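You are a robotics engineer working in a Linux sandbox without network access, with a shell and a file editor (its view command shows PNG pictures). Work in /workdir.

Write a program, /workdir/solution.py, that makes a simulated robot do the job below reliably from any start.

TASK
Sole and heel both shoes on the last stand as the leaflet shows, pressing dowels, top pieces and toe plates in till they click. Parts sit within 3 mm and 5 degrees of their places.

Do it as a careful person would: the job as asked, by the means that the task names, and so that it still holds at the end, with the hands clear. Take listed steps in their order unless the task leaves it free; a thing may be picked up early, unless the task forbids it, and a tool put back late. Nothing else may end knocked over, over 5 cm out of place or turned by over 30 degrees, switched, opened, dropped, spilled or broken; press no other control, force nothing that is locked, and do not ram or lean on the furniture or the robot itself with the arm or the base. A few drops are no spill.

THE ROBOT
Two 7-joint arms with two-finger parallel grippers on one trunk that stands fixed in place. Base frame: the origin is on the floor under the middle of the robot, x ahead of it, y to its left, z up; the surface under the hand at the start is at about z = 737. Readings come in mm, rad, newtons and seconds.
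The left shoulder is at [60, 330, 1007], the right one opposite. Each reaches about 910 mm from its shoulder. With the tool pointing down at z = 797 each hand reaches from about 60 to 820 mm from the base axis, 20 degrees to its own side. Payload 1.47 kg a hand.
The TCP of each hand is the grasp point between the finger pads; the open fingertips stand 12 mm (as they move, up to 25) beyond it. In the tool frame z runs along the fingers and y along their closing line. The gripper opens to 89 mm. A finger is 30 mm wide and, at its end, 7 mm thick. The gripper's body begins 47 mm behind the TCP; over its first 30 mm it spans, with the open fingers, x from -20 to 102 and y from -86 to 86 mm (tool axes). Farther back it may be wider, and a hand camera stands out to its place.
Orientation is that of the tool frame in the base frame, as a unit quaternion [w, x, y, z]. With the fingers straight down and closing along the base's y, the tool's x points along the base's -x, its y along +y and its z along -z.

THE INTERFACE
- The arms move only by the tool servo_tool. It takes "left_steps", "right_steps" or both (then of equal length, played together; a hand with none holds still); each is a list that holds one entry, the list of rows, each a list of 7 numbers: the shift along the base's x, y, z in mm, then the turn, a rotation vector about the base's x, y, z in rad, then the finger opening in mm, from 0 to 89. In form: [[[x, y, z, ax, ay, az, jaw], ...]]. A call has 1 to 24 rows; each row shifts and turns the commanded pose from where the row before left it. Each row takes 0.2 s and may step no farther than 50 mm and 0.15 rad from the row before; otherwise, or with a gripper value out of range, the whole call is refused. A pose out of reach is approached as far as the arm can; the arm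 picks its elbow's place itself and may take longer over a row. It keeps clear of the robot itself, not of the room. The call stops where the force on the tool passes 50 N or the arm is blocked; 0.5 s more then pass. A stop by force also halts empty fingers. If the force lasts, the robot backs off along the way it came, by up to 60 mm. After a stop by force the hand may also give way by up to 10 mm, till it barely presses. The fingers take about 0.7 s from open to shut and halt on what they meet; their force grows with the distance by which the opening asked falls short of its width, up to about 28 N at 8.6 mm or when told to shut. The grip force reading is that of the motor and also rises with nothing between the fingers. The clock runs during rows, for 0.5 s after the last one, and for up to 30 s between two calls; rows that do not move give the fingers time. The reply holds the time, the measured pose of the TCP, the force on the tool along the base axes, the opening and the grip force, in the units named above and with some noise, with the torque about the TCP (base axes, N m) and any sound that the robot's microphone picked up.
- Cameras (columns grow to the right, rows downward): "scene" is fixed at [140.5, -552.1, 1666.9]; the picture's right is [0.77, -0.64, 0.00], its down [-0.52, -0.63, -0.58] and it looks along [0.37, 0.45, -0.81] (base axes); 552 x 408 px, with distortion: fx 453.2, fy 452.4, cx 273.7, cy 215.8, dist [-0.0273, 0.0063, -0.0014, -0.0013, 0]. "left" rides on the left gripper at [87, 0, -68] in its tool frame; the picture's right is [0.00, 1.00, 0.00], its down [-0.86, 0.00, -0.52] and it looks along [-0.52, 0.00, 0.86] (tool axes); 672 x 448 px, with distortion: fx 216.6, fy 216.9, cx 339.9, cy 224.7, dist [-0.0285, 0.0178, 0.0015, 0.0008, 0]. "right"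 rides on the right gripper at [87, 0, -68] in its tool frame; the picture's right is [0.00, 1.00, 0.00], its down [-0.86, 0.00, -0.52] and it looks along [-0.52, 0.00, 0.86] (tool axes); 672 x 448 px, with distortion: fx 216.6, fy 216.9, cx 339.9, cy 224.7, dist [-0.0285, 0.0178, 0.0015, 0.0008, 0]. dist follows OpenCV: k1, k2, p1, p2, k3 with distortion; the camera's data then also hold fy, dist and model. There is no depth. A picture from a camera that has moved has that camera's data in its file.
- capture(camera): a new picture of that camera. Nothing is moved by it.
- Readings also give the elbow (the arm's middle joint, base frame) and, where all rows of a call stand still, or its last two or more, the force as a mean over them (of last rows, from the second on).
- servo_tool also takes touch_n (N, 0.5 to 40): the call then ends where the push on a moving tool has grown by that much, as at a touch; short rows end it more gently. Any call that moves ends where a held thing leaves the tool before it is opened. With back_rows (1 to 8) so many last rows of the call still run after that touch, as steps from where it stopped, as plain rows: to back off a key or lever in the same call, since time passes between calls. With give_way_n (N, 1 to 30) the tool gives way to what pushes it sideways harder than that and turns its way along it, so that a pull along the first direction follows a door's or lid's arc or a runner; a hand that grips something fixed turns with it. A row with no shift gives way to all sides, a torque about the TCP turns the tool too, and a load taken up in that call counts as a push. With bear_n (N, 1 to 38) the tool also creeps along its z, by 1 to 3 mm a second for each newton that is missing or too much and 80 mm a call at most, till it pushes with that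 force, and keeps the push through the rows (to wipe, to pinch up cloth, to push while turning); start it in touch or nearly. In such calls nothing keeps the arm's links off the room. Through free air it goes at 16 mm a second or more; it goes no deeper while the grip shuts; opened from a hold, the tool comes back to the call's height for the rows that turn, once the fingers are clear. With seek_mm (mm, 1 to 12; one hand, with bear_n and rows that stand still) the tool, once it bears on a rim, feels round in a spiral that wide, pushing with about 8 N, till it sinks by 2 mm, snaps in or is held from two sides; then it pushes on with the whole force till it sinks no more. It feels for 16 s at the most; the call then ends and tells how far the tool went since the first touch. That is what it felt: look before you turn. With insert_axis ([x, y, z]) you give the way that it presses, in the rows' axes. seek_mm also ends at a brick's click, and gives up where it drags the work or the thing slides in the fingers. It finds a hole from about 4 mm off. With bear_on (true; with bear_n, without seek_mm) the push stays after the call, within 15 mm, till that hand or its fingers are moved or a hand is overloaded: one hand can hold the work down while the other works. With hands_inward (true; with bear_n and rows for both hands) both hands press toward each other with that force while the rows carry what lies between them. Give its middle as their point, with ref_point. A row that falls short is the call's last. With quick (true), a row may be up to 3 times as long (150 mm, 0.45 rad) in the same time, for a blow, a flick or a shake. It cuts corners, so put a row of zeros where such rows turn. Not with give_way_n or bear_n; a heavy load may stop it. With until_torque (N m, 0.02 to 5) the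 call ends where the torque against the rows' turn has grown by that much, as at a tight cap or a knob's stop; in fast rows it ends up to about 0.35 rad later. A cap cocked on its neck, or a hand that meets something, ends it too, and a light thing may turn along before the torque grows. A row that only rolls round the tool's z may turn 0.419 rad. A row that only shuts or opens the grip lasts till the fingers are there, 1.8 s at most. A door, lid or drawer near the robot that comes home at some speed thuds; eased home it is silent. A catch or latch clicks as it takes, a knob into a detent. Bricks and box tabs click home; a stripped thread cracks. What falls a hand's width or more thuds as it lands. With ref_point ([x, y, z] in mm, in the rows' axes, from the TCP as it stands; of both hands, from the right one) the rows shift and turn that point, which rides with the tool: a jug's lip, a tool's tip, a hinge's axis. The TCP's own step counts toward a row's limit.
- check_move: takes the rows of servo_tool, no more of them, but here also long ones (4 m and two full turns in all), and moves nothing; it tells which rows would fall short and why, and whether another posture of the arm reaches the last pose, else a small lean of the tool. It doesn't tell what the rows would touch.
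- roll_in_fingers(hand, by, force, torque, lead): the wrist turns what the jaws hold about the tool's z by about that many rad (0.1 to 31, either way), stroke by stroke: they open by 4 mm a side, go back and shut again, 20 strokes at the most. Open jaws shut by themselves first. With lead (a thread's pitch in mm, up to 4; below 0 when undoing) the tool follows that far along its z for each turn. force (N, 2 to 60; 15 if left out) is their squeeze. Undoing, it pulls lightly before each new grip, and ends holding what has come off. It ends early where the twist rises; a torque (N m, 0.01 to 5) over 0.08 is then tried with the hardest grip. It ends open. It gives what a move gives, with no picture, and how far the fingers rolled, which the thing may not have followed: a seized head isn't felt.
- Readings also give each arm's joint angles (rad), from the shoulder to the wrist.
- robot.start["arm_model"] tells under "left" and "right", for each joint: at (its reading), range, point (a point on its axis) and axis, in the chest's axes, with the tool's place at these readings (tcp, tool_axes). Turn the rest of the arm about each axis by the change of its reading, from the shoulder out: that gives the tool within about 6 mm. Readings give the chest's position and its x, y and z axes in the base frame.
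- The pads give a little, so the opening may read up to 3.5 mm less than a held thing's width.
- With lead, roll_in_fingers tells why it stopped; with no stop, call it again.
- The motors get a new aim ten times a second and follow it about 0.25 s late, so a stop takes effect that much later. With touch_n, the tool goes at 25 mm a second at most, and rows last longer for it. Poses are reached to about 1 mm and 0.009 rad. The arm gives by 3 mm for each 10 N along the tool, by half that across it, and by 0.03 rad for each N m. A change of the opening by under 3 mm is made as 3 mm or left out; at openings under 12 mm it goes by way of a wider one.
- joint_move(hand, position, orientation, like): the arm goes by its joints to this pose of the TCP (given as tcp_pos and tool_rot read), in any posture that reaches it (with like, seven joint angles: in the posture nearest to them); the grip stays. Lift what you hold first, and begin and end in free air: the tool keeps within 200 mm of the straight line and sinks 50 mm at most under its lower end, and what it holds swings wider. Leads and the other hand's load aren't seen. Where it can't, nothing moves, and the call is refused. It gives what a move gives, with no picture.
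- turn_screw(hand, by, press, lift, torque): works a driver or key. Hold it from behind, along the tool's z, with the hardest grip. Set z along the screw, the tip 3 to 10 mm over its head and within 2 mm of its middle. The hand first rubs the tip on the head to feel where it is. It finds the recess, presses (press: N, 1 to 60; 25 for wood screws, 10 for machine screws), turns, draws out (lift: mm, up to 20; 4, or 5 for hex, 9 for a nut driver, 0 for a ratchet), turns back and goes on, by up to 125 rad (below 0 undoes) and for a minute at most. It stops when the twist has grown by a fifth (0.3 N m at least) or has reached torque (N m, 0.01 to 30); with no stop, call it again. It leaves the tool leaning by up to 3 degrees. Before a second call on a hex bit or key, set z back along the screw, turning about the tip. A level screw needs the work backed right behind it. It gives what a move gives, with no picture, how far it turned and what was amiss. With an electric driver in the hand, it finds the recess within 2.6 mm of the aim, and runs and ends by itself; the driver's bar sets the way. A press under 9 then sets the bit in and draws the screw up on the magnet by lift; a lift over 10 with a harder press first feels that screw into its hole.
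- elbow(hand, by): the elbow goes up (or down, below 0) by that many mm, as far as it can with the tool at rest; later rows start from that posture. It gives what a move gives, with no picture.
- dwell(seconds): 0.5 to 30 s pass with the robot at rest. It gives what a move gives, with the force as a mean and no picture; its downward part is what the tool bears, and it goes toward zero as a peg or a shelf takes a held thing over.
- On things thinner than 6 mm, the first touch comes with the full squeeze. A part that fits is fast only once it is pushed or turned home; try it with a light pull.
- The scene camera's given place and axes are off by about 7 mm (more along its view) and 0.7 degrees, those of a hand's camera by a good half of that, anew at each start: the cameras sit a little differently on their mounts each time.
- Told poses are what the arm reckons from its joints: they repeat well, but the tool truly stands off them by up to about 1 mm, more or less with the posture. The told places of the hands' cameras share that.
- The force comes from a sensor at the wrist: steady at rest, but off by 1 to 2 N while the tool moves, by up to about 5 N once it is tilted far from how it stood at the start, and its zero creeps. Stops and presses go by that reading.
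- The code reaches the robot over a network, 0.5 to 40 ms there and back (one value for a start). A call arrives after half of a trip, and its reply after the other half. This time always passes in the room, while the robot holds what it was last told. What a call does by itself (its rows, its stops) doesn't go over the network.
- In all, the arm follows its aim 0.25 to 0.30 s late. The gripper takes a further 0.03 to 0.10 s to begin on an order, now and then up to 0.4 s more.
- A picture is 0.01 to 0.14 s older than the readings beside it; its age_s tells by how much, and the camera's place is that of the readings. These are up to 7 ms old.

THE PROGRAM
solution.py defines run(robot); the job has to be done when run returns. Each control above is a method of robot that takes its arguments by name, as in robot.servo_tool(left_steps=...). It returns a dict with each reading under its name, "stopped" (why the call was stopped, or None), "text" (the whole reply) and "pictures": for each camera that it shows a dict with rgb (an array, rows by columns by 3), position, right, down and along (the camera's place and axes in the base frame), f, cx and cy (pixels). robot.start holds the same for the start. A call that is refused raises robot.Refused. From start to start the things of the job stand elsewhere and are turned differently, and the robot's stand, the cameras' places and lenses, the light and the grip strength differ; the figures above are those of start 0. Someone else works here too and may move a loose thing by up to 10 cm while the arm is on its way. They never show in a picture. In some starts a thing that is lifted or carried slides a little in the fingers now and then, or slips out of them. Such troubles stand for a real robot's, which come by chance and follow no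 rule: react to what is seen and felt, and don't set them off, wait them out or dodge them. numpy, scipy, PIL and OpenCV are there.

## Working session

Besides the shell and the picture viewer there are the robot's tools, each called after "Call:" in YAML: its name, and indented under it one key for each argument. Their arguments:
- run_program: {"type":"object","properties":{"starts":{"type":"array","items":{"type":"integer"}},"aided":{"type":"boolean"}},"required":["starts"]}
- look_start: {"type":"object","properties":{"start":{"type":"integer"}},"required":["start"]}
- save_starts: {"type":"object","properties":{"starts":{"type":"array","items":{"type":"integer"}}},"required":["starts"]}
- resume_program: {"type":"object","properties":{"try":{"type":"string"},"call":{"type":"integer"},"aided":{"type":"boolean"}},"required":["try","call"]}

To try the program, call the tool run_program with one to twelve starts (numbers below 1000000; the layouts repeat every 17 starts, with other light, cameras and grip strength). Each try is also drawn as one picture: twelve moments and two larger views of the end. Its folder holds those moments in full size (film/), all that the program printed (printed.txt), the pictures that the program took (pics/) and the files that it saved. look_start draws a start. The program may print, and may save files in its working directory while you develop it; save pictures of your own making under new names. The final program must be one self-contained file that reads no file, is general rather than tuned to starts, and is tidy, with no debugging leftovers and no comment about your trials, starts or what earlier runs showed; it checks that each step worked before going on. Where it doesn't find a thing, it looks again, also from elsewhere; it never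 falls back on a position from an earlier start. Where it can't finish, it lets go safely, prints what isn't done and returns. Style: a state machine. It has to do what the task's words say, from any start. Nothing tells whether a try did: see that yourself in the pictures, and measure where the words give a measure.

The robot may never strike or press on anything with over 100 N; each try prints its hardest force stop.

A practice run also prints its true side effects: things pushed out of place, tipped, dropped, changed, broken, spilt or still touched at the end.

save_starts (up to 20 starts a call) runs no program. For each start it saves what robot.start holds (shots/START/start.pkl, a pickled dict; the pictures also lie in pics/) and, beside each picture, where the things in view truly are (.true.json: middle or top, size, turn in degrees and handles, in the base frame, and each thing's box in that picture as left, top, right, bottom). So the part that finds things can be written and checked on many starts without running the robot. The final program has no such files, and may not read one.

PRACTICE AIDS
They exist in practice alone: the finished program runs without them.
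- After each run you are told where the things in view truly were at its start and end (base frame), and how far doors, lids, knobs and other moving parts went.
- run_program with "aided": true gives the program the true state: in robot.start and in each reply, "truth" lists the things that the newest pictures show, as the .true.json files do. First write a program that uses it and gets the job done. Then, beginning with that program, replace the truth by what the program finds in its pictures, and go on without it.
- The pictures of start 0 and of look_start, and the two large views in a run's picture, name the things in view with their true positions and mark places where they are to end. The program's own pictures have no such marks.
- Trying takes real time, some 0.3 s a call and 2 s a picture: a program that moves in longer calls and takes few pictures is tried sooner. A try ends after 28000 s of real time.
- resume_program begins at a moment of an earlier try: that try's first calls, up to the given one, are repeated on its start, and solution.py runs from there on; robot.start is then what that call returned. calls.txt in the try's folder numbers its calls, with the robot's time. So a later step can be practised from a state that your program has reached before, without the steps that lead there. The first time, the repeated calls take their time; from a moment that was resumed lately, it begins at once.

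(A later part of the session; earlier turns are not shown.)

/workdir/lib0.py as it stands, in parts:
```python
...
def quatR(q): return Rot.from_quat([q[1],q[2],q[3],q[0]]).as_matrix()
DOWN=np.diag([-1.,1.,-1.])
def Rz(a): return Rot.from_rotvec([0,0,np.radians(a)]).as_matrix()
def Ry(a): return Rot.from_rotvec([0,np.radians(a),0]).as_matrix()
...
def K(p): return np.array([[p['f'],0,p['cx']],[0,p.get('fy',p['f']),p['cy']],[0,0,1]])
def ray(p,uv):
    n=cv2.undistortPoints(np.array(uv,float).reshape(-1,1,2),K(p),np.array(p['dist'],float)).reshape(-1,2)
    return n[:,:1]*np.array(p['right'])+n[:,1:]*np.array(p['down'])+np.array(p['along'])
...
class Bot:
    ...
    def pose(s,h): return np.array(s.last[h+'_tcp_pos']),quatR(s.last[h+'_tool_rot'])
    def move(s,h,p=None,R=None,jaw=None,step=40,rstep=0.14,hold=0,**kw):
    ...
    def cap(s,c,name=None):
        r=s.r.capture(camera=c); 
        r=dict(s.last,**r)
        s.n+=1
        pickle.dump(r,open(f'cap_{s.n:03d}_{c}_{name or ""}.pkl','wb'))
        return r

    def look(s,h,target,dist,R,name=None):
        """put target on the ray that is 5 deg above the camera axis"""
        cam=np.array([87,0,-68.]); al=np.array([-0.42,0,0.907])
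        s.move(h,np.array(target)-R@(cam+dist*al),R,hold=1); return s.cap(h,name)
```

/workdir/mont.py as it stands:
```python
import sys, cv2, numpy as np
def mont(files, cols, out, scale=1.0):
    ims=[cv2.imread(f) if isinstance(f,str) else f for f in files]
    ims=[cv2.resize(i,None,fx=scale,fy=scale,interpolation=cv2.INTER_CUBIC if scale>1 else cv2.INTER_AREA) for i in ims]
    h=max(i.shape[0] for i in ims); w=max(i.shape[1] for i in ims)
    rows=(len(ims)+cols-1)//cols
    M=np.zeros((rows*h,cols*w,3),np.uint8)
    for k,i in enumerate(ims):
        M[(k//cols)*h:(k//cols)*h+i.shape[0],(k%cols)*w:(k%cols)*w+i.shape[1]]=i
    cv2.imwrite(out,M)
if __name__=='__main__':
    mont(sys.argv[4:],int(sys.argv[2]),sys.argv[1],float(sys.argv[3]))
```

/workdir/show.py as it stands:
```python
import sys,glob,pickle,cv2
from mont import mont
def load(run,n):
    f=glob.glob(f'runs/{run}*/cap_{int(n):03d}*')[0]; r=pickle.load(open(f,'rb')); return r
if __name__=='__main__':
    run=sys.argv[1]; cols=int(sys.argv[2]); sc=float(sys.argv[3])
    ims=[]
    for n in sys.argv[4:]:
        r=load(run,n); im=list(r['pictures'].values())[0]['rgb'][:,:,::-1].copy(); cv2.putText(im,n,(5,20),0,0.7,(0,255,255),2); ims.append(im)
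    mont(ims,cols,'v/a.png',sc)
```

View /workdir/v/a.png

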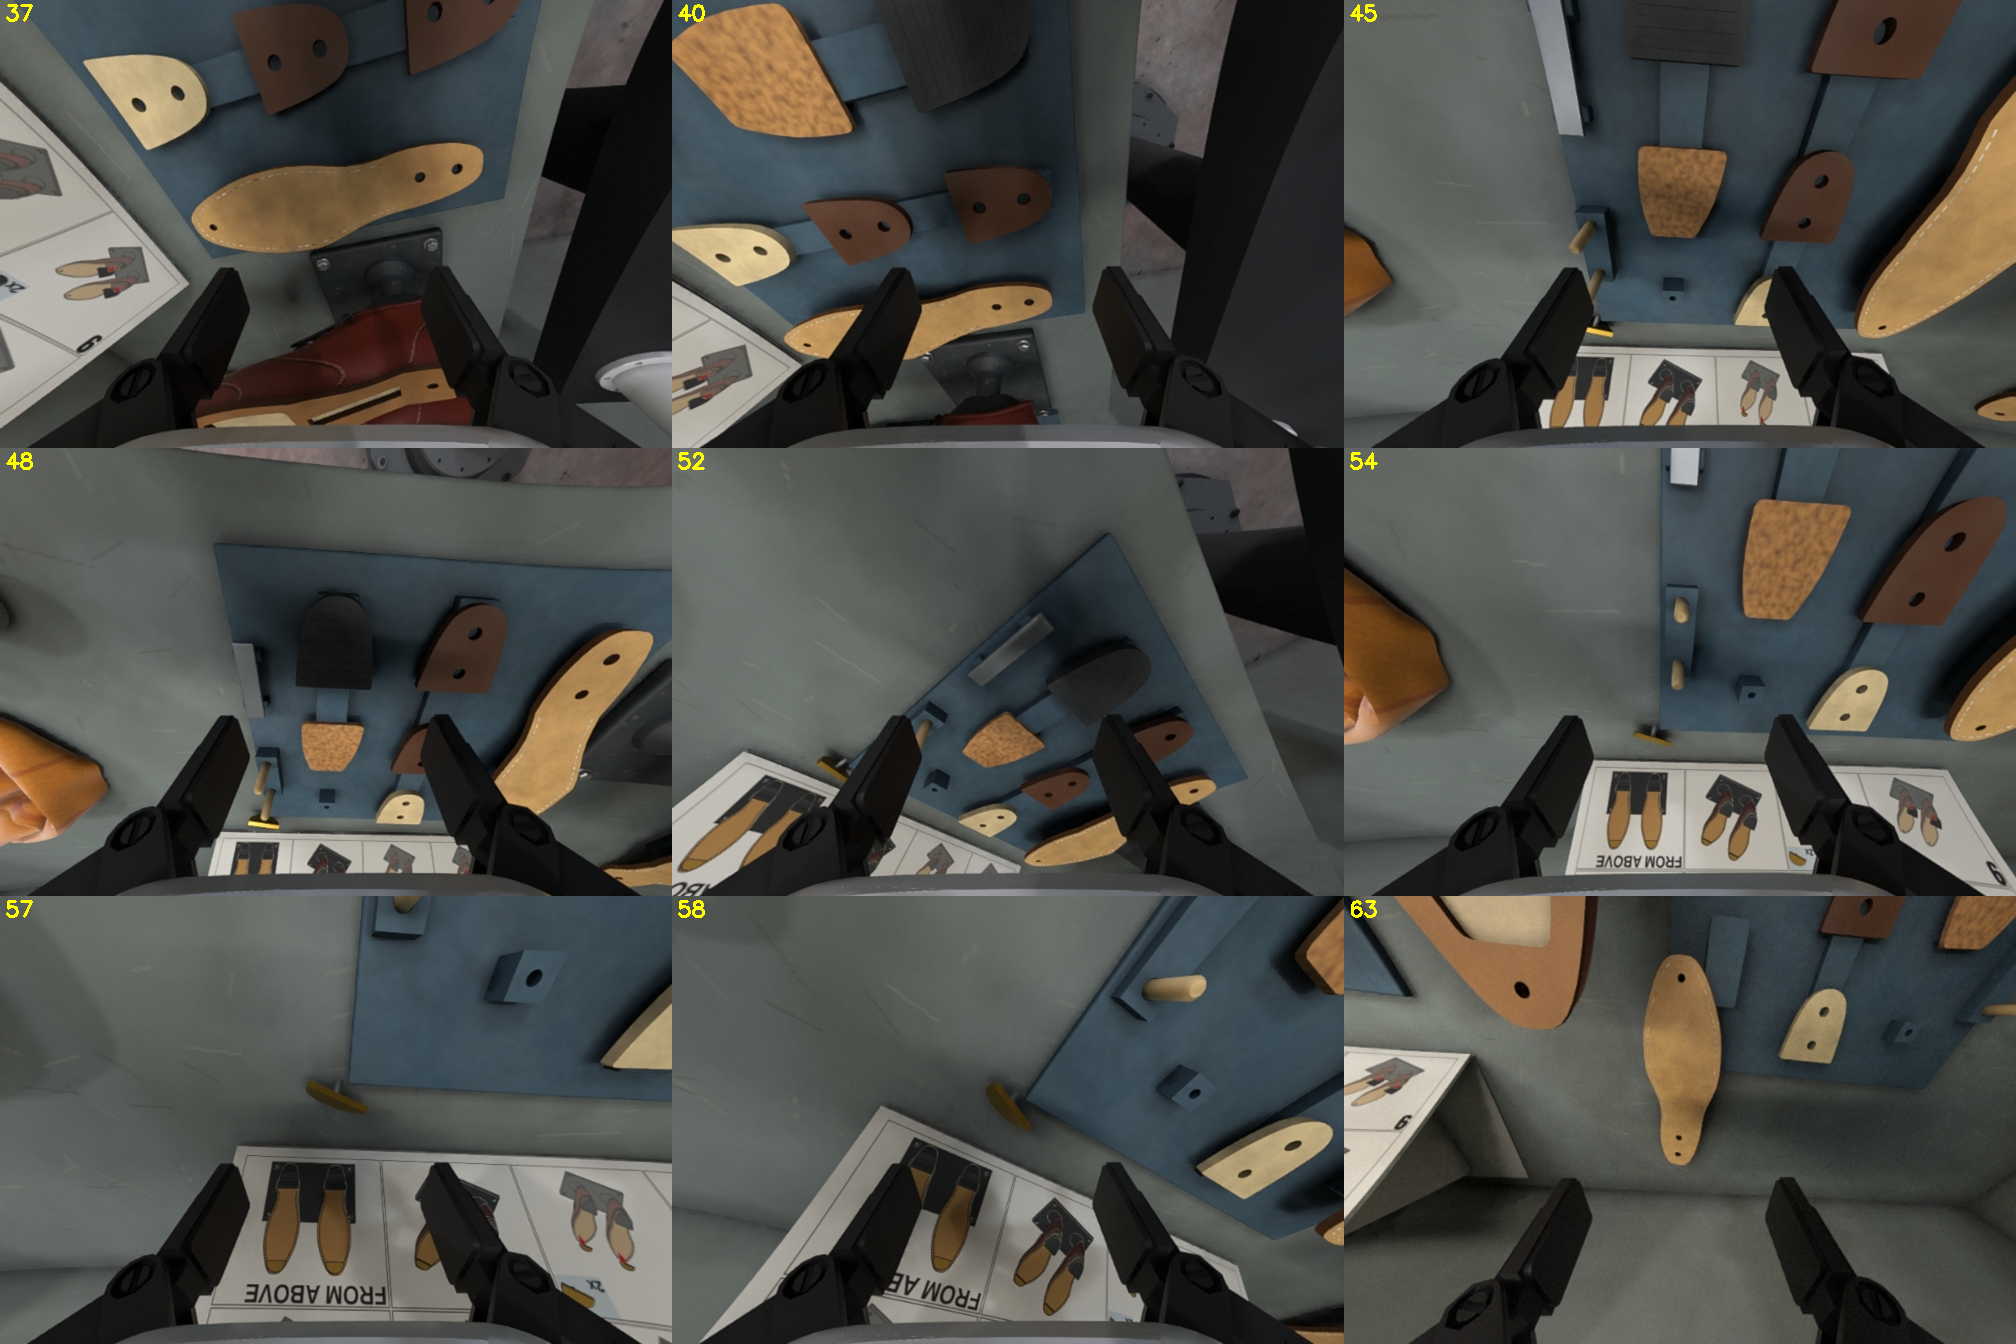

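```bash
cd /workdir; cat > ba.py <<'E'
exec(open('/workdir/lib0.py').read())
import glob,sys
from scipy.optimize import least_squares
h=sys.argv[1]
fs=sorted(glob.glob(f'runs/003*/cap_*_{h}_*'))
P=[pickle.load(open(f,'rb')) for f in fs]
if h=='right': P+= [pickle.load(open(f,'rb')) for f in sorted(glob.glob(f'runs/002*/cap_*_{h}_*'))]
P.append(pickle.load(open('shots/0/start.pkl','rb')))
rel=[]
for r in P:
    if h+'_tcp_pos' in r:
        p=r['pictures'][h]; R=quatR(r[h+'_tool_rot']); C=np.c_[p['right'],p['down'],p['along']]
        rel.append([*(R.T@(p['position']-r[h+'_tcp_pos'])),*np.degrees(Rot.from_matrix(R.T@C).as_rotvec())])
rel=np.array(rel); print(rel.mean(0),rel.std(0))
pics=[r['pictures'][h] for r in P]
sift=cv2.SIFT_create(contrastThreshold=0.015)
mask=np.full((448,672),255,np.uint8); mask[415:]=0
F=[]
for p in pics:
    g=cv2.cvtColor(p['rgb'],cv2.COLOR_RGB2GRAY); m=mask.copy()
    dark=cv2.morphologyEx((g<35).astype(np.uint8),cv2.MORPH_OPEN,np.ones((15,15))); m[cv2.dilate(dark,np.ones((15,15)))>0]=0
    k,d=sift.detectAndCompute(g,m); F.append((np.array([x.pt for x in k])-0.25,d))
bf=cv2.BFMatcher(); M=[]
for i in range(len(pics)):
  for j in range(i+1,len(pics)):
    b=pics[j]['position']-pics[i]['position']
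    if np.linalg.norm(b)<25: continue
    m=[a for a,c in bf.knnMatch(F[i][1],F[j][1],k=2) if a.distance<0.65*c.distance]
    if len(m)<8: continue
    ui=F[i][0][[a.queryIdx for a in m]]; uj=F[j][0][[a.trainIdx for a in m]]
    ri=ray(pics[i],ui); rj=ray(pics[j],uj); n=np.cross(b,ri); n/=np.linalg.norm(n,axis=1)[:,None]
    e=(n*rj).sum(1)/np.linalg.norm(rj,axis=1); ok=np.where(abs(e)<0.04)[0]
    if len(ok)<8: continue
    for k in np.random.permutation(ok)[:60]: M.append([i,j,*ui[k],*uj[k]])
M=np.array(M); print(len(M))
I=M[:,0].astype(int);J=M[:,1].astype(int)
C=np.array([np.c_[p['right'],p['down'],p['along']] for p in pics]); O=np.array([p['position'] for p in pics])
def res(x):
    x=np.r_[x,np.zeros(11-len(x))]
    Kk=K(pics[0])+[[x[6],0,x[8]],[0,x[7],x[9]],[0,0,0]]; D=pics[0]['dist']+[x[10]*0.01,0,0,0,0]
    C2=C@Rot.from_rotvec(np.radians(x[3:6])).as_matrix(); O2=O+C@x[:3]
    def rr(I,u):
        n=cv2.undistortPoints(u.reshape(-1,1,2).copy(),Kk,D).reshape(-1,2); n=np.c_[n,np.ones(len(n))]; n/=np.linalg.norm(n,axis=1)[:,None]
        return np.einsum('nij,nj->ni',C2[I],n)
    ri=rr(I,M[:,2:4]); rj=rr(J,M[:,4:6]); b=O2[J]-O2[I]
    e=(np.cross(b,ri)*rj).sum(1)/np.sqrt((np.cross(b,ri)**2).sum(1)+(np.cross(b,rj)**2).sum(1))
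    return e*216
for n in (6,11):
    s=least_squares(res,np.zeros(n),loss='cauchy',f_scale=0.3)
    print(s.x,np.median(abs(s.fun)),np.sqrt(np.diag(np.linalg.inv(s.jac.T@s.jac)))*0.3)
E
python3 ba.py right; python3 ba.py left
```

```text
[ 87.74   0.17 -66.61 -24.44 -24.31  87.57] [0.14 0.16 0.13 0.06 0.06 0.05]
20482
[ 2.46  2.4   6.52 -0.31  0.28  0.24] 0.24708983832288942 [0.04 0.06 0.04 0.01 0.01 0.  ]
[ 2.48  1.69  6.22 -0.11  0.26  0.25  0.15  0.55 -0.04 -1.57 -0.04] 0.21455305004285988 [0.04 0.06 0.06 0.01 0.01 0.   0.05 0.05 0.04 0.04 0.02]
[ 85.43   0.25 -68.73 -24.36 -24.34  87.58] [0.16 0.14 0.17 0.07 0.05 0.05]
1684
[ 2.68 -0.28 -2.35 -0.32  0.21  0.24] 0.1536469665646059 [0.12 5.44 9.01 0.03 0.03 0.04]
[ 2.84  2.14 -6.17 -0.2   0.29  0.23 -0.66 -0.15  0.5  -0.93 -0.26] 0.15071458862360845 [0.16 5.39 8.96 0.06 0.05 0.05 0.34 0.33 0.28 0.32 0.1 ]
```

```bash
cd /workdir; python3 - <<'E'
s=open('lib0.py').read()
s=s.replace("R,hold=1); return s.cap","R,hold=3); return s.cap")
s+='''
    def raw(s,h,rows,**kw):
        s.last=s.r.servo_tool(**{h+'_steps':[[[float(x) for x in r]+[s.jaw[h]] for r in rows]]},**kw)
        p,R=s.pose(h); print('raw',rows[0],len(rows),kw,'t',s.last['clock'],p,s.last[h+'_tool_rot'],'F',s.last[h+'_contact_force'],s.last['stopped'],s.extra()); return s.last
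    def extra(s):
        return {k:v for k,v in s.last.items() if not(k.startswith('left_') or k.startswith('right_') or k in('stopped','text','clock','chest position','chest axes','pictures','truth'))}
'''
open('lib0.py','w').write(s)
E
cat > ex3.py <<'E'
def run(robot):
    b=Bot(robot)
    b.move('left',[400,330,1050],Rz(90)@DOWN)
    for h,sg,ys in (('right',-1,-25),('left',1,90)):
        b.move(h,[500,ys,1020],DOWN)
        for a,xs in ((0,(410,500,580)),(90,(580,500,410)),(180,(410,490,560)),(270,(560,490,410))):
            for x in xs:
                b.look(h,[x,ys,875],150,Rz(sg*a)@DOWN,'shoe')
        b.look(h,[490,ys,875],230,Rz(sg*270)@Ry(25)@DOWN,'shoe')
        b.look(h,[490,ys,875],230,Rz(sg*270)@Ry(-35)@DOWN,'shoe')
        b.look(h,[490,ys,875],230,Rz(sg*180)@Ry(25)@DOWN,'shoe')
        b.look(h,[490,ys,875],230,Rz(sg*90)@Ry(25)@DOWN,'shoe')
        b.move(h,[450,sg*300,1020],Rz(sg*90)@DOWN)
    h='right'
    for name,t in (('sole',(459,-141,765)),('lift',(352,-235,758)),('pale',(552,-246,758)),('cork',(451,-328,757)),('top',(347,-323,760)),('shank',(380,-387,757)),('dowel',(495,-391,780))):
        for R in (Rz(-90)@DOWN,Rz(-180)@DOWN,Rz(-180)@Ry(25)@DOWN,Rz(-270)@DOWN):
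            b.look(h,t,240 if name=='sole' else 160,R,name)
        b.move(h,b.pose(h)[0]+[0,0,30],Rz(-180)@DOWN)
    b.move(h,[500,-400,880],Rz(-270)@DOWN)
    b.look(h,(495,-391,780),170,Rz(-270)@Ry(-35)@DOWN,'dowelside')
    b.look(h,(380,-387,757),170,Rz(-270)@Ry(-35)@DOWN,'shankside')
    b.move(h,[500,-400,880],Rz(-270)@DOWN)
    for a in (-300,-250): b.look(h,(605,-420,742),135,Rz(a)@DOWN,'toe')
    b.look(h,(605,-420,742),160,Rz(-300)@Ry(-30)@DOWN,'toe')
    b.move(h,[560,-400,880],Rz(-180)@DOWN)
    for a in (-120,-70,-30): b.look(h,(605,-420,742),135,Rz(a)@DOWN,'toe')
    b.move(h,[450,-400,880],Rz(-120)@DOWN)
    b.move(h,[400,-470,800],Rz(-180)@DOWN,jaw=0)
    Z=[0]*6
    for rows in ([Z],[Z]*4,[[0.5,0,0,0,0,0]],[[0.5,0,0,0,0,0]],[[0.5,0,0,0,0,0]],[[0.5,0,0,0,0,0]],[[-0.5,0,0,0,0,0]],[[-0.5,0,0,0,0,0]],[[0,0.3,0,0,0,0]],[[0,0.3,0,0,0,0]],[[0,0,-0.3,0,0,0]],[[0,0,-3,0,0,0]],[[0,0,3,0,0,0]],[[0,0,0,0,0,0.005]],[[0,0,0,0.005,0,0]],[[0,0,-10,0,0,0]],[[0,0,10,0,0,0]],[Z]):
        b.raw(h,rows)
    for j in (0,15,40,54,64,89):
        b.move(h,[400,-470,775],Rz(-180)@DOWN,jaw=j,hold=3)
        b.raw(h,[[0,0,-1.5,0,0,0]]*24,touch_n=3)
        b.raw(h,[Z]*3)
        b.cap(h,'touch')
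        b.raw(h,[[0,0,20,0,0,0]])
E
cat lib0.py ex3.py > solution.py
```

```text
(no output)
```

Call:
run_program:
  starts: [0]
  aided: true

```text
start 0: the program ran to its end; ended at 278 s after 201 calls; force stops 0; side effects: none; picture: runs/004_start0/film.png
truly, at the start (base frame, mm): steel shank middle [380.0, -387.0, 757.0], turned -3.0 degrees; cork filler middle [451.0, -328.0, 757.0], turned -3.0 degrees; leather sole middle [459.0, -141.0, 765.0], turned -3.0 degrees; dark heel lift middle [352.0, -235.0, 758.0], turned -3.0 degrees; pale heel lift middle [552.0, -246.0, 758.0], turned -3.0 degrees; dark heel lift middle [452.0, -241.0, 758.0], turned -3.0 degrees; steel shank middle [492.0, 453.0, 757.0], turned -5.0 degrees; cork filler middle [554.0, 384.0, 757.0], turned -5.0 degrees; leather sole middle [708.0, 156.0, 757.0], turned 176.0 degrees; dark heel lift middle [442.0, 307.0, 758.0], turned -5.0 degrees; pale heel lift middle [641.0, 288.0, 758.0], turned -5.0 degrees; dark heel lift middle [542.0, 298.0, 758.0], turned -5.0 degrees; heel dowel middle [472.0, -390.0, 766.0], turned -3.0 degrees; heel dowel middle [517.0, -393.0, 766.0], turned -3.0 degrees; rubber top piece middle [347.0, -323.0, 760.0], turned -3.0 degrees; toe plate middle [605.0, -420.0, 742.0], turned -34.0 degrees
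truly, at the end (base frame, mm): steel shank middle [380.0, -387.0, 757.0], turned -3.0 degrees; cork filler middle [451.0, -328.0, 757.0], turned -3.0 degrees; leather sole middle [459.0, -141.0, 765.0], turned -3.0 degrees; dark heel lift middle [352.0, -235.0, 758.0], turned -3.0 degrees; pale heel lift middle [552.0, -246.0, 758.0], turned -3.0 degrees; dark heel lift middle [452.0, -241.0, 758.0], turned -3.0 degrees; steel shank middle [492.0, 453.0, 757.0], turned -5.0 degrees; cork filler middle [554.0, 384.0, 757.0], turned -5.0 degrees; leather sole middle [708.0, 156.0, 757.0], turned 176.0 degrees; dark heel lift middle [442.0, 307.0, 758.0], turned -5.0 degrees; pale heel lift middle [641.0, 288.0, 758.0], turned -5.0 degrees; dark heel lift middle [542.0, 298.0, 758.0], turned -5.0 degrees; heel dowel middle [472.0, -390.0, 766.0], turned -3.0 degrees; rubber top piece middle [347.0, -323.0, 760.0], turned -3.0 degrees; toe plate middle [605.0, -420.0, 742.0], turned -34.0 degrees; heel dowel middle [584.0, 442.0, 766.0], turned -5.0 degrees
t hand)': "the force on the tool changed by as much as was asked; the commanded pose now lies on the row's line, as far along as the tool got"}
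raw [0, 0, 0, 0, 0, 0] 3 {} t 263.6 [ 401.  -470.6  759.7] [0.0, 1.0, 0.001, -0.001] F [0.1, -0.5, 0.3] None {"right joints allow a turn about the tool's z of": [2.443, -3.491]}
raw [0, 0, 20, 0, 0, 0] 1 {} t 264.3 [ 400.  -469.9  779.9] [0.0, 1.0, 0.001, -0.001] F [0.2, -0.4, 0.1] None {"right joints allow a turn about the tool's z of": [2.443, -3.491]}
right t 265.6 at [ 400.1 -470.   774.3] err [ 0.1  0.  -0.7] rerr [-0.    0.11  0.11] F [0.2, -0.5, 0.1] open 64.0 0.1 []
raw [0, 0, -1.5, 0, 0, 0] 24 {'touch_n': 3} t 268.8 [ 400.6 -470.6  757.7] [0.0, 1.0, 0.001, -0.001] F [0.4, -0.2, 0.3] stopped in row 13 (right hand): the force on the tool changed by as much as was asked; the commanded pose now lies on the row's line, as far along as the tool got {"right joints allow a turn about the tool's z of": [2.443, -3.491], 'stopped in row 13 (right hand)': "the force on the tool changed by as much as was asked; the commanded pose now lies on the row's line, as far along as the tool got"}
raw [0, 0, 0, 0, 0, 0] 3 {} t 269.9 [ 400.6 -470.6  757.7] [0.0, 1.0, 0.001, -0.001] F [0.2, -0.2, 0.2] None {"right joints allow a turn about the tool's z of": [2.443, -3.491]}
raw [0, 0, 20, 0, 0, 0] 1 {} t 270.6 [ 400.1 -470.1  778.3] [0.0, 1.0, 0.001, -0.001] F [0.1, -0.5, -0.1] None {"right joints allow a turn about the tool's z of": [2.443, -3.491]}
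right t 272.0 at [ 400.  -470.4  774.4] err [ 0.  -0.4 -0.6] rerr [-0.    0.11 -0.46] F [0.2, -0.4, 0.1] open 88.8 0.0 []
raw [0, 0, -1.5, 0, 0, 0] 24 {'touch_n': 3} t 276.2 [ 400.6 -470.8  749.4] [0.0, 1.0, -0.004, -0.001] F [0.0, -0.3, 0.3] stopped in row 19 (right hand): the force on the tool changed by as much as was asked; the commanded pose now lies on the row's line, as far along as the tool got {"right joints allow a turn about the tool's z of": [2.443, -3.491], 'stopped in row 19 (right hand)': "the force on the tool changed by as much as was asked; the commanded pose now lies on the row's line, as far along as the tool got"}
raw [0, 0, 0, 0, 0, 0] 3 {} t 277.4 [ 400.6 -470.8  749.5] [0.0, 1.0, -0.004, -0.001] F [0.2, -0.3, 0.3] None {"right joints allow a turn about the tool's z of": [2.443, -3.491]}
raw [0, 0, 20, 0, 0, 0] 1 {} t 278.1 [ 400.3 -470.   769.6] [0.0, 1.0, -0.004, 0.0] F [0.3, -0.4, 0.0] None {"right joints allow a turn about the tool's z of": [2.443, -3.491]}
```

```bash
cd /workdir; cut -c1-135 runs/004_start0/printed.txt | tail -43 | sed 's/None.*//; s/stopped in.*/STOP/'; awk '{print}' runs/004_start0/printed.txt | grep -v raw | python3 -c "
import sys,re,numpy as np
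E=[]
for l in sys.stdin:
    m=re.search(r' err \[(.*?)\] rerr \[(.*?)\]',l)
    if m: E.append([float(x) for x in (m[1]+' '+m[2]).split()])
E=np.array(E); print(np.median(abs(E),0),abs(E).max(0),np.where(abs(E).max(1)>3))"; ls runs/004_start0 | grep cap | sed 's/cap_0//;s/.pkl//' | tr '\n' ' '
```

```text
right t 226.5 at [ 400.4 -468.7  799.9] err [ 0.4  1.3 -0.1] rerr [0.11 0.23 0.23] F [0.1, -0.4, 0.2] open 0.0 23.2 []
raw [0, 0, 0, 0, 0, 0] 1 {} t 227.2 [ 400.5 -468.8  799.9] [-0.001, 1.0, 0.004, -0.002] F [0.0, -0.1, 0.0] 
raw [0, 0, 0, 0, 0, 0] 4 {} t 228.6 [ 400.5 -468.8  799.9] [-0.001, 1.0, 0.004, -0.002] F [0.2, -0.1, 0.1] 
raw [0.5, 0, 0, 0, 0, 0] 1 {} t 229.3 [ 401.6 -469.5  799.9] [-0.001, 1.0, 0.004, -0.002] F [0.1, 0.0, -0.2] 
raw [0.5, 0, 0, 0, 0, 0] 1 {} t 230.1 [ 401.6 -469.5  799.9] [-0.001, 1.0, 0.004, -0.002] F [0.1, -0.1, -0.2] 
raw [0.5, 0, 0, 0, 0, 0] 1 {} t 230.8 [ 402.8 -469.1  800.1] [-0.001, 1.0, 0.004, -0.002] F [0.3, -0.3, 0.1] 
raw [0.5, 0, 0, 0, 0, 0] 1 {} t 231.5 [ 402.7 -469.1  800. ] [-0.001, 1.0, 0.004, -0.002] F [0.1, -0.2, -0.1] 
raw [-0.5, 0, 0, 0, 0, 0] 1 {} t 232.2 [ 402.7 -469.   800. ] [-0.001, 1.0, 0.004, -0.002] F [0.0, -0.3, 0.0] 
raw [-0.5, 0, 0, 0, 0, 0] 1 {} t 233.0 [ 401.3 -469.4  799.8] [-0.001, 1.0, 0.004, -0.002] F [0.0, -0.2, -0.1] 
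raw [0, 0.3, 0, 0, 0, 0] 1 {} t 233.7 [ 401.3 -469.4  799.8] [-0.001, 1.0, 0.004, -0.002] F [0.0, -0.3, 0.1] 
raw [0, 0.3, 0, 0, 0, 0] 1 {} t 234.4 [ 402.2 -468.6  800. ] [-0.001, 1.0, 0.004, -0.002] F [-0.1, -0.4, 0.0] 
raw [0, 0, -0.3, 0, 0, 0] 1 {} t 235.2 [ 402.2 -468.6  800. ] [-0.001, 1.0, 0.004, -0.002] F [0.0, -0.4, 0.1] 
raw [0, 0, -3, 0, 0, 0] 1 {} t 235.9 [ 402.  -468.5  796.9] [-0.001, 1.0, 0.004, -0.002] F [0.0, -0.4, 0.1] 
raw [0, 0, 3, 0, 0, 0] 1 {} t 236.6 [ 401.9 -468.1  799.5] [-0.001, 1.0, 0.004, -0.002] F [0.1, -0.3, 0.1] 
raw [0, 0, 0, 0, 0, 0.005] 1 {} t 237.4 [ 401.9 -468.1  799.4] [-0.001, 1.0, 0.004, -0.002] F [0.1, -0.2, 0.0] 
raw [0, 0, 0, 0.005, 0, 0] 1 {} t 238.1 [ 401.8 -468.3  799.5] [-0.005, 1.0, 0.003, 0.001] F [0.1, -0.4, 0.0] 
raw [0, 0, -10, 0, 0, 0] 1 {} t 238.8 [ 402.2 -469.   789.4] [-0.005, 1.0, 0.003, 0.001] F [0.3, -0.5, 0.0] 
raw [0, 0, 10, 0, 0, 0] 1 {} t 239.6 [ 401.8 -468.5  799.8] [-0.005, 1.0, 0.003, 0.001] F [0.2, -0.1, -0.1] 
raw [0, 0, 0, 0, 0, 0] 1 {} t 240.3 [ 401.9 -468.5  799.6] [-0.005, 1.0, 0.003, 0.001] F [0.1, -0.3, -0.2] 
right t 241.6 at [ 400.1 -470.3  775.8] err [ 0.1 -0.3  0.8] rerr [0.11 0.23 0.46] F [0.1, -0.2, 0.2] open 0.0 22.7 []
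raw [0, 0, -1.5, 0, 0, 0] 24 {'touch_n': 3} t 244.4 [ 399.9 -470.1  761.5] [-0.001, 1.0, 0.004, -0.002] F [-0.1, -0.2, 0.4] STOP
raw [0, 0, 0, 0, 0, 0] 3 {} t 245.6 [ 400.  -470.3  761.5] [-0.001, 1.0, 0.004, -0.002] F [0.0, -0.3, 0.3] 
raw [0, 0, 20, 0, 0, 0] 1 {} t 246.3 [ 399.3 -469.6  781.2] [-0.001, 1.0, 0.004, -0.002] F [0.2, -0.1, 0.1] 
right t 247.7 at [ 400.6 -470.9  776. ] err [ 0.6 -0.9  1. ] rerr [-0.34 -0.23 -0.34] F [0.0, -0.4, 0.2] open 14.8 0.1 []
raw [0, 0, -1.5, 0, 0, 0] 24 {'touch_n': 3} t 250.2 [ 400.6 -470.4  762.6] [0.002, 1.0, -0.003, 0.002] F [0.0, -0.3, 0.1] STOP
raw [0, 0, 0, 0, 0, 0] 3 {} t 251.4 [ 400.6 -470.6  762.7] [0.003, 1.0, -0.003, 0.002] F [0.0, -0.4, 0.0] 
raw [0, 0, 20, 0, 0, 0] 1 {} t 252.1 [ 399.9 -470.4  782.6] [0.003, 1.0, -0.003, 0.002] F [0.2, -0.5, 0.0] 
right t 253.4 at [ 401.1 -469.9  774.8] err [ 1.1  0.1 -0.2] rerr [-0.    0.11  0.11] F [0.1, -0.5, 0.3] open 40.0 0.1 []
raw [0, 0, -1.5, 0, 0, 0] 24 {'touch_n': 3} t 256.2 [ 400.6 -470.3  761.4] [0.0, 1.0, 0.001, -0.001] F [-0.2, -0.3, 0.3] STOP
raw [0, 0, 0, 0, 0, 0] 3 {} t 257.3 [ 400.7 -470.4  761.5] [0.0, 1.0, 0.001, -0.001] F [-0.2, -0.5, 0.1] 
raw [0, 0, 20, 0, 0, 0] 1 {} t 258.0 [ 400.4 -469.7  781. ] [0.0, 1.0, 0.001, -0.001] F [0.3, -0.3, 0.0] 
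right t 259.4 at [ 400.3 -470.6  775.9] err [ 0.3 -0.6  0.9] rerr [0.11 0.11 0.11] F [0.2, -0.3, 0.3] open 54.0 0.0 []
raw [0, 0, -1.5, 0, 0, 0] 24 {'touch_n': 3} t 262.4 [ 400.8 -470.6  759.7] [0.0, 1.0, 0.001, -0.001] F [-0.1, -0.4, 0.5] STOP
raw [0, 0, 0, 0, 0, 0] 3 {} t 263.6 [ 401.  -470.6  759.7] [0.0, 1.0, 0.001, -0.001] F [0.1, -0.5, 0.3] 
raw [0, 0, 20, 0, 0, 0] 1 {} t 264.3 [ 400.  -469.9  779.9] [0.0, 1.0, 0.001, -0.001] F [0.2, -0.4, 0.1] 
right t 265.6 at [ 400.1 -470.   774.3] err [ 0.1  0.  -0.7] rerr [-0.    0.11  0.11] F [0.2, -0.5, 0.1] open 64.0 0.1 []
raw [0, 0, -1.5, 0, 0, 0] 24 {'touch_n': 3} t 268.8 [ 400.6 -470.6  757.7] [0.0, 1.0, 0.001, -0.001] F [0.4, -0.2, 0.3] STOP
raw [0, 0, 0, 0, 0, 0] 3 {} t 269.9 [ 400.6 -470.6  757.7] [0.0, 1.0, 0.001, -0.001] F [0.2, -0.2, 0.2] 
raw [0, 0, 20, 0, 0, 0] 1 {} t 270.6 [ 400.1 -470.1  778.3] [0.0, 1.0, 0.001, -0.001] F [0.1, -0.5, -0.1] 
right t 272.0 at [ 400.  -470.4  774.4] err [ 0.  -0.4 -0.6] rerr [-0.    0.11 -0.46] F [0.2, -0.4, 0.1] open 88.8 0.0 []
raw [0, 0, -1.5, 0, 0, 0] 24 {'touch_n': 3} t 276.2 [ 400.6 -470.8  749.4] [0.0, 1.0, -0.004, -0.001] F [0.0, -0.3, 0.3] STOP
raw [0, 0, 0, 0, 0, 0] 3 {} t 277.4 [ 400.6 -470.8  749.5] [0.0, 1.0, -0.004, -0.001] F [0.2, -0.3, 0.3] 
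raw [0, 0, 20, 0, 0, 0] 1 {} t 278.1 [ 400.3 -470.   769.6] [0.0, 1.0, -0.004, 0.0] F [0.3, -0.4, 0.0] 
[0.3  0.3  0.32 0.11 0.16 0.16] [12.54  1.3   5.87  0.46 10.3   0.65] (array([44, 59]),)
01_right_shoe 02_right_shoe 03_right_shoe 04_right_shoe 05_right_shoe 06_right_shoe 07_right_shoe 08_right_shoe 09_right_shoe 10_right_shoe 11_right_shoe 12_right_shoe 13_right_shoe 14_right_shoe 15_right_shoe 16_right_shoe 17_left_shoe 18_left_shoe 19_left_shoe 20_left_shoe 21_left_shoe 22_left_shoe 23_left_shoe 24_left_shoe 25_left_shoe 26_left_shoe 27_left_shoe 28_left_shoe 29_left_shoe 30_left_shoe 31_left_shoe 32_left_shoe 33_right_sole 34_right_sole 35_right_sole 36_right_sole 37_right_lift 38_right_lift 39_right_lift 40_right_lift 41_right_pale 42_right_pale 43_right_pale 44_right_pale 45_right_cork 46_right_cork 47_right_cork 48_right_cork 49_right_top 50_right_top 51_right_top 52_right_top 53_right_shank 54_right_shank 55_right_shank 56_right_shank 57_right_dowel 58_right_dowel 59_right_dowel 60_right_dowel 61_right_dowelside 62_right_shankside 63_right_toe 64_right_toe 65_right_toe 66_right_toe 67_right_toe 68_right_toe 69_right_touch 70_right_touch 71_right_touch 72_right_touch 73_right_touch 74_right_touch 
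```

```bash
cd /workdir; cat > crop.py <<'E'
import sys,cv2,numpy as np
from show import load
from mont import mont
run=sys.argv[1]; cols=int(sys.argv[2]); sc=float(sys.argv[3]); w=int(sys.argv[4]); hh=int(sys.argv[5])
ims=[]
for n in sys.argv[6:]:
    r=load(run,n); im=list(r['pictures'].values())[0]['rgb'][205-hh:205+hh,336-w:336+w,::-1].copy()
    im=(255*(im/255.)**0.7).astype(np.uint8)
    im=cv2.resize(im,None,fx=sc,fy=sc,interpolation=cv2.INTER_CUBIC); cv2.putText(im,n,(5,20),0,0.7,(0,255,255),2); ims.append(im)
mont(ims,cols,'v/a.png',1)
E
python3 crop.py 004 4 3 75 55 61 62 63 64 65 66 67 68 37 38 46 50 49 53 54 58
```

```text
(no output)
```

View /workdir/v/a.png

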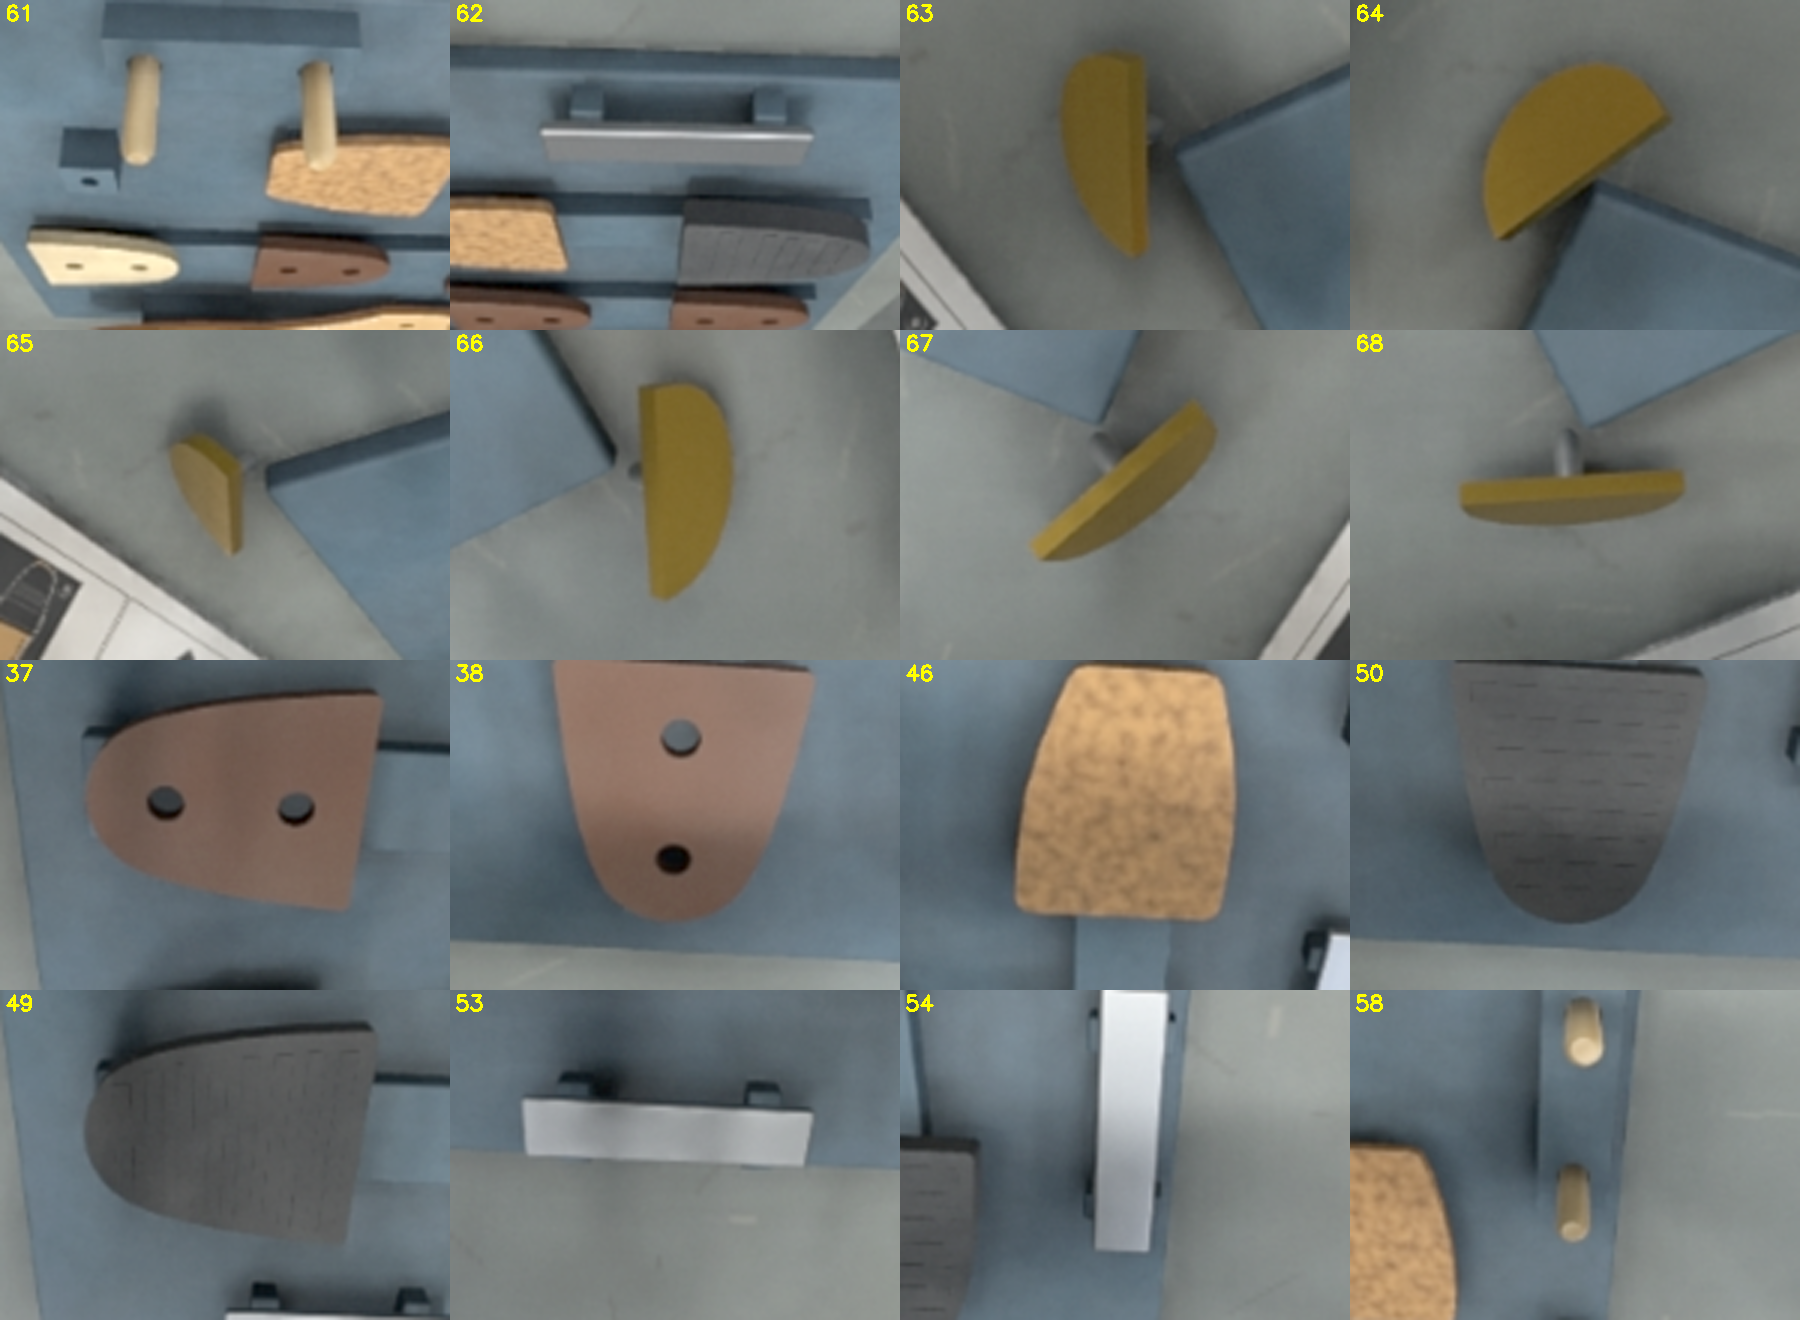

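```bash
cd /workdir; sed -i "s#fs=sorted(glob.glob(f'runs/003\*/cap_\*_{h}_\*'))#fs=sorted(glob.glob(f'runs/004*/cap_*_{h}_*'))#; /^if h=='right': P+=/d" ba.py; python3 ba.py right; python3 ba.py left
cat > geo.py <<'E'
exec(open('/workdir/lib0.py').read())
import glob
from show import load
from mont import mont
from scipy.optimize import least_squares
from scipy.interpolate import CubicSpline
class V:
    def __init__(s,run,n):
        s.r=load(run,n); (s.h,p),=s.r['pictures'].items(); s.p=p; s.n=n
        s.img=p['rgb'].astype(np.float32)
        C=np.c_[p['right'],p['down'],p['along']]; u,_,vt=np.linalg.svd(C); s.C0=u@vt; s.o0=np.array(p['position']); s.set(np.zeros(6))
    def set(s,x):
        x=np.r_[x,np.zeros(11-len(x))]; p=s.p
        s.C=s.C0@Rot.from_rotvec(np.radians(x[3:6])).as_matrix(); s.o=s.o0+s.C0@x[:3]
        s.f=np.array([p['f']+x[6],p['fy']+x[7]]); s.c=np.array([p['cx']+x[8],p['cy']+x[9]]); s.d=p['dist']+[x[10]*.01,0,0,0,0]; return s
    def proj(s,P):
        q=(P-s.o)@s.C; z=np.maximum(q[...,2],1); x=q[...,0]/z; y=q[...,1]/z; r=x*x+y*y; k1,k2,p1,p2,k3=s.d
        g=1+r*(k1+r*(k2+r*k3))
        return np.stack([x*g+2*p1*x*y+p2*(r+2*x*x),y*g+p1*(r+2*y*y)+2*p2*x*y],-1)*s.f+s.c
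    def samp(s,uv):
        uv=uv.astype(np.float32); return cv2.remap(s.img,uv[...,0],uv[...,1],cv2.INTER_CUBIC)
    def free(s,uv):
        u,v=uv[...,0],uv[...,1]; a=abs(u-336)
        return (u>6)&(u<665)&(v>6)&(v<410)&~((v>258)&(a>72)&(a<135+(v-258)*1.1))
    def edges(s,uv,n,r=3,pol=None):
        t=np.arange(-r-1,r+1.01,0.25); tg=np.stack([-n[:,1],n[:,0]],1)
        pr=sum(s.samp(uv[:,None]+k*tg[:,None]+t[None,:,None]*n[:,None]) for k in(-.7,0,.7))/3
        g=pr[:,8:]-pr[:,:-8]; t=t[4:-4]
        m=np.linalg.norm(g,axis=2) if pol is None else np.maximum(g@np.array(pol,np.float32),0)
        i=np.argmax((m*np.exp(-.5*(t/r)**2)*np.c_[np.zeros(len(m)),(m[:,1:-1]>=m[:,2:])&(m[:,1:-1]>=m[:,:-2]),np.zeros(len(m))]),1); k=np.arange(len(m)); ok=(i>1)&(i<len(t)-2); i=np.clip(i,2,len(t)-3)
        a,b,c=m[k,i-2],m[k,i],m[k,i+2]
        return t[i]+np.clip(0.25*(c-a)/(2*b-a-c+1e-6),-.3,.3), b*ok
E
```

```text
[ 87.72   0.19 -66.63 -24.42 -24.42  87.55] [0.13 0.19 0.17 0.07 0.08 0.06]
10097
[ 2.08  2.65  5.77 -0.25  0.31  0.39] 0.22439828998795502 [0.03 0.05 0.05 0.01 0.01 0.01]
[ 1.78  2.45  6.19 -0.04  0.18  0.39 -0.46 -0.32 -0.99 -1.12  0.13] 0.21661283306541124 [0.04 0.06 0.1  0.02 0.01 0.01 0.11 0.11 0.07 0.12 0.03]
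[ 85.37   0.16 -68.72 -24.39 -24.39  87.54] [0.2  0.19 0.17 0.07 0.09 0.06]
758
[ 2.17 -6.77  8.15 -0.33  0.27  0.26] 0.1348438827554509 [0.25 0.29 0.48 0.04 0.04 0.04]
[ 2.21 -7.07  8.02 -0.24  0.24  0.26  0.06 -0.03 -0.12 -0.58  0.05] 0.13333303482379538 [0.27 0.37 0.63 0.08 0.06 0.04 0.47 0.48 0.3  0.37 0.13]
```

```bash
cd /workdir; cat > m1.py <<'E'
from geo import *
cal={'right':[2.08,2.65,5.77,-0.25,0.31,0.39],'left':[2.17,-6.77,8.15,-0.33,0.27,0.26]}
def ortho(v,P): return v.samp(v.proj(P)).clip(0,255).astype(np.uint8)[:,:,::-1]
# hole centres by dark blobs
def blob(v,P,r):
    g=np.mgrid[-r:r+.1:.25,-r:r+.1:.25].transpose(1,2,0); Q=P+np.dstack([g,0*g[...,0]])
    if not v.free(v.proj(Q)).all(): return None
    im=v.samp(v.proj(Q))[...,0]; m=im<0.62*np.median(im)
    if m.sum()<30 or m[0].any() or m[-1].any() or m[:,0].any() or m[:,-1].any(): return None
    return Q[m].mean(0), 2*np.sqrt(m.sum()/16/np.pi)
for h,ns,Ps in (('right',range(1,17),[(385,-22,864),(415,-24,864),(603,-26,880)]),('left',range(17,33),[(393,95,864),(424,94,864),(608,82,880)])):
    vs=[V('004',n).set(cal[h]) for n in ns]
    for P in Ps:
        P=np.array(P,float)
        for it in range(3):
            A=np.zeros((3,3));b=np.zeros(3);D=[]
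            for v in vs:
                q=blob(v,P,11 if P[0]<500 else 8)
                if q is None: continue
                d=q[0]-v.o; d/=np.linalg.norm(d); M=np.eye(3)-np.outer(d,d); A+=M; b+=M@v.o; D.append((q[1],np.linalg.norm(M@(P-v.o))))
            P=np.linalg.solve(A,b)
        print(h,P,len(D),np.median(D,0),np.array(D)[:,1])
E
python3 m1.py
```

```text
Traceback (most recent call last):
  File "/workdir/m1.py", line 21, in <module>
    P=np.linalg.solve(A,b)
numpy.linalg.LinAlgError: Singular matrix
```

```bash
cd /workdir; cat > m0.py <<'E'
from geo import *
cal={'right':[2.08,2.65,5.77,-0.25,0.31,0.39],'left':[2.17,-6.77,8.15,-0.33,0.27,0.26]}
def ortho(v,P): return v.samp(v.proj(P)).clip(0,255).astype(np.uint8)[:,:,::-1].copy()
ims=[]
for n,y0 in ((13,-80),(16,-80),(29,40),(32,40)):
    v=V('004',n); v.set(cal[v.h])
    Y,X=np.mgrid[y0:y0+100:1/3,350:650:1/3]; Z=np.interp(X,[435,515],[864,879])
    im=ortho(v,np.dstack([X,Y,Z]))
    for k in range(0,900,60): im[:,k]=im[:,k]//2+100; cv2.putText(im,str(350+k//3),(k,10),0,.4,(0,255,255))
    for k in range(0,300,60): im[k]=im[k]//2+100; cv2.putText(im,str(y0+k//3),(0,k),0,.4,(0,255,255))
    ims.append(im)
mont(ims,2,'v/a.png')
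E
python3 m0.py
```

```text
(no output)
```

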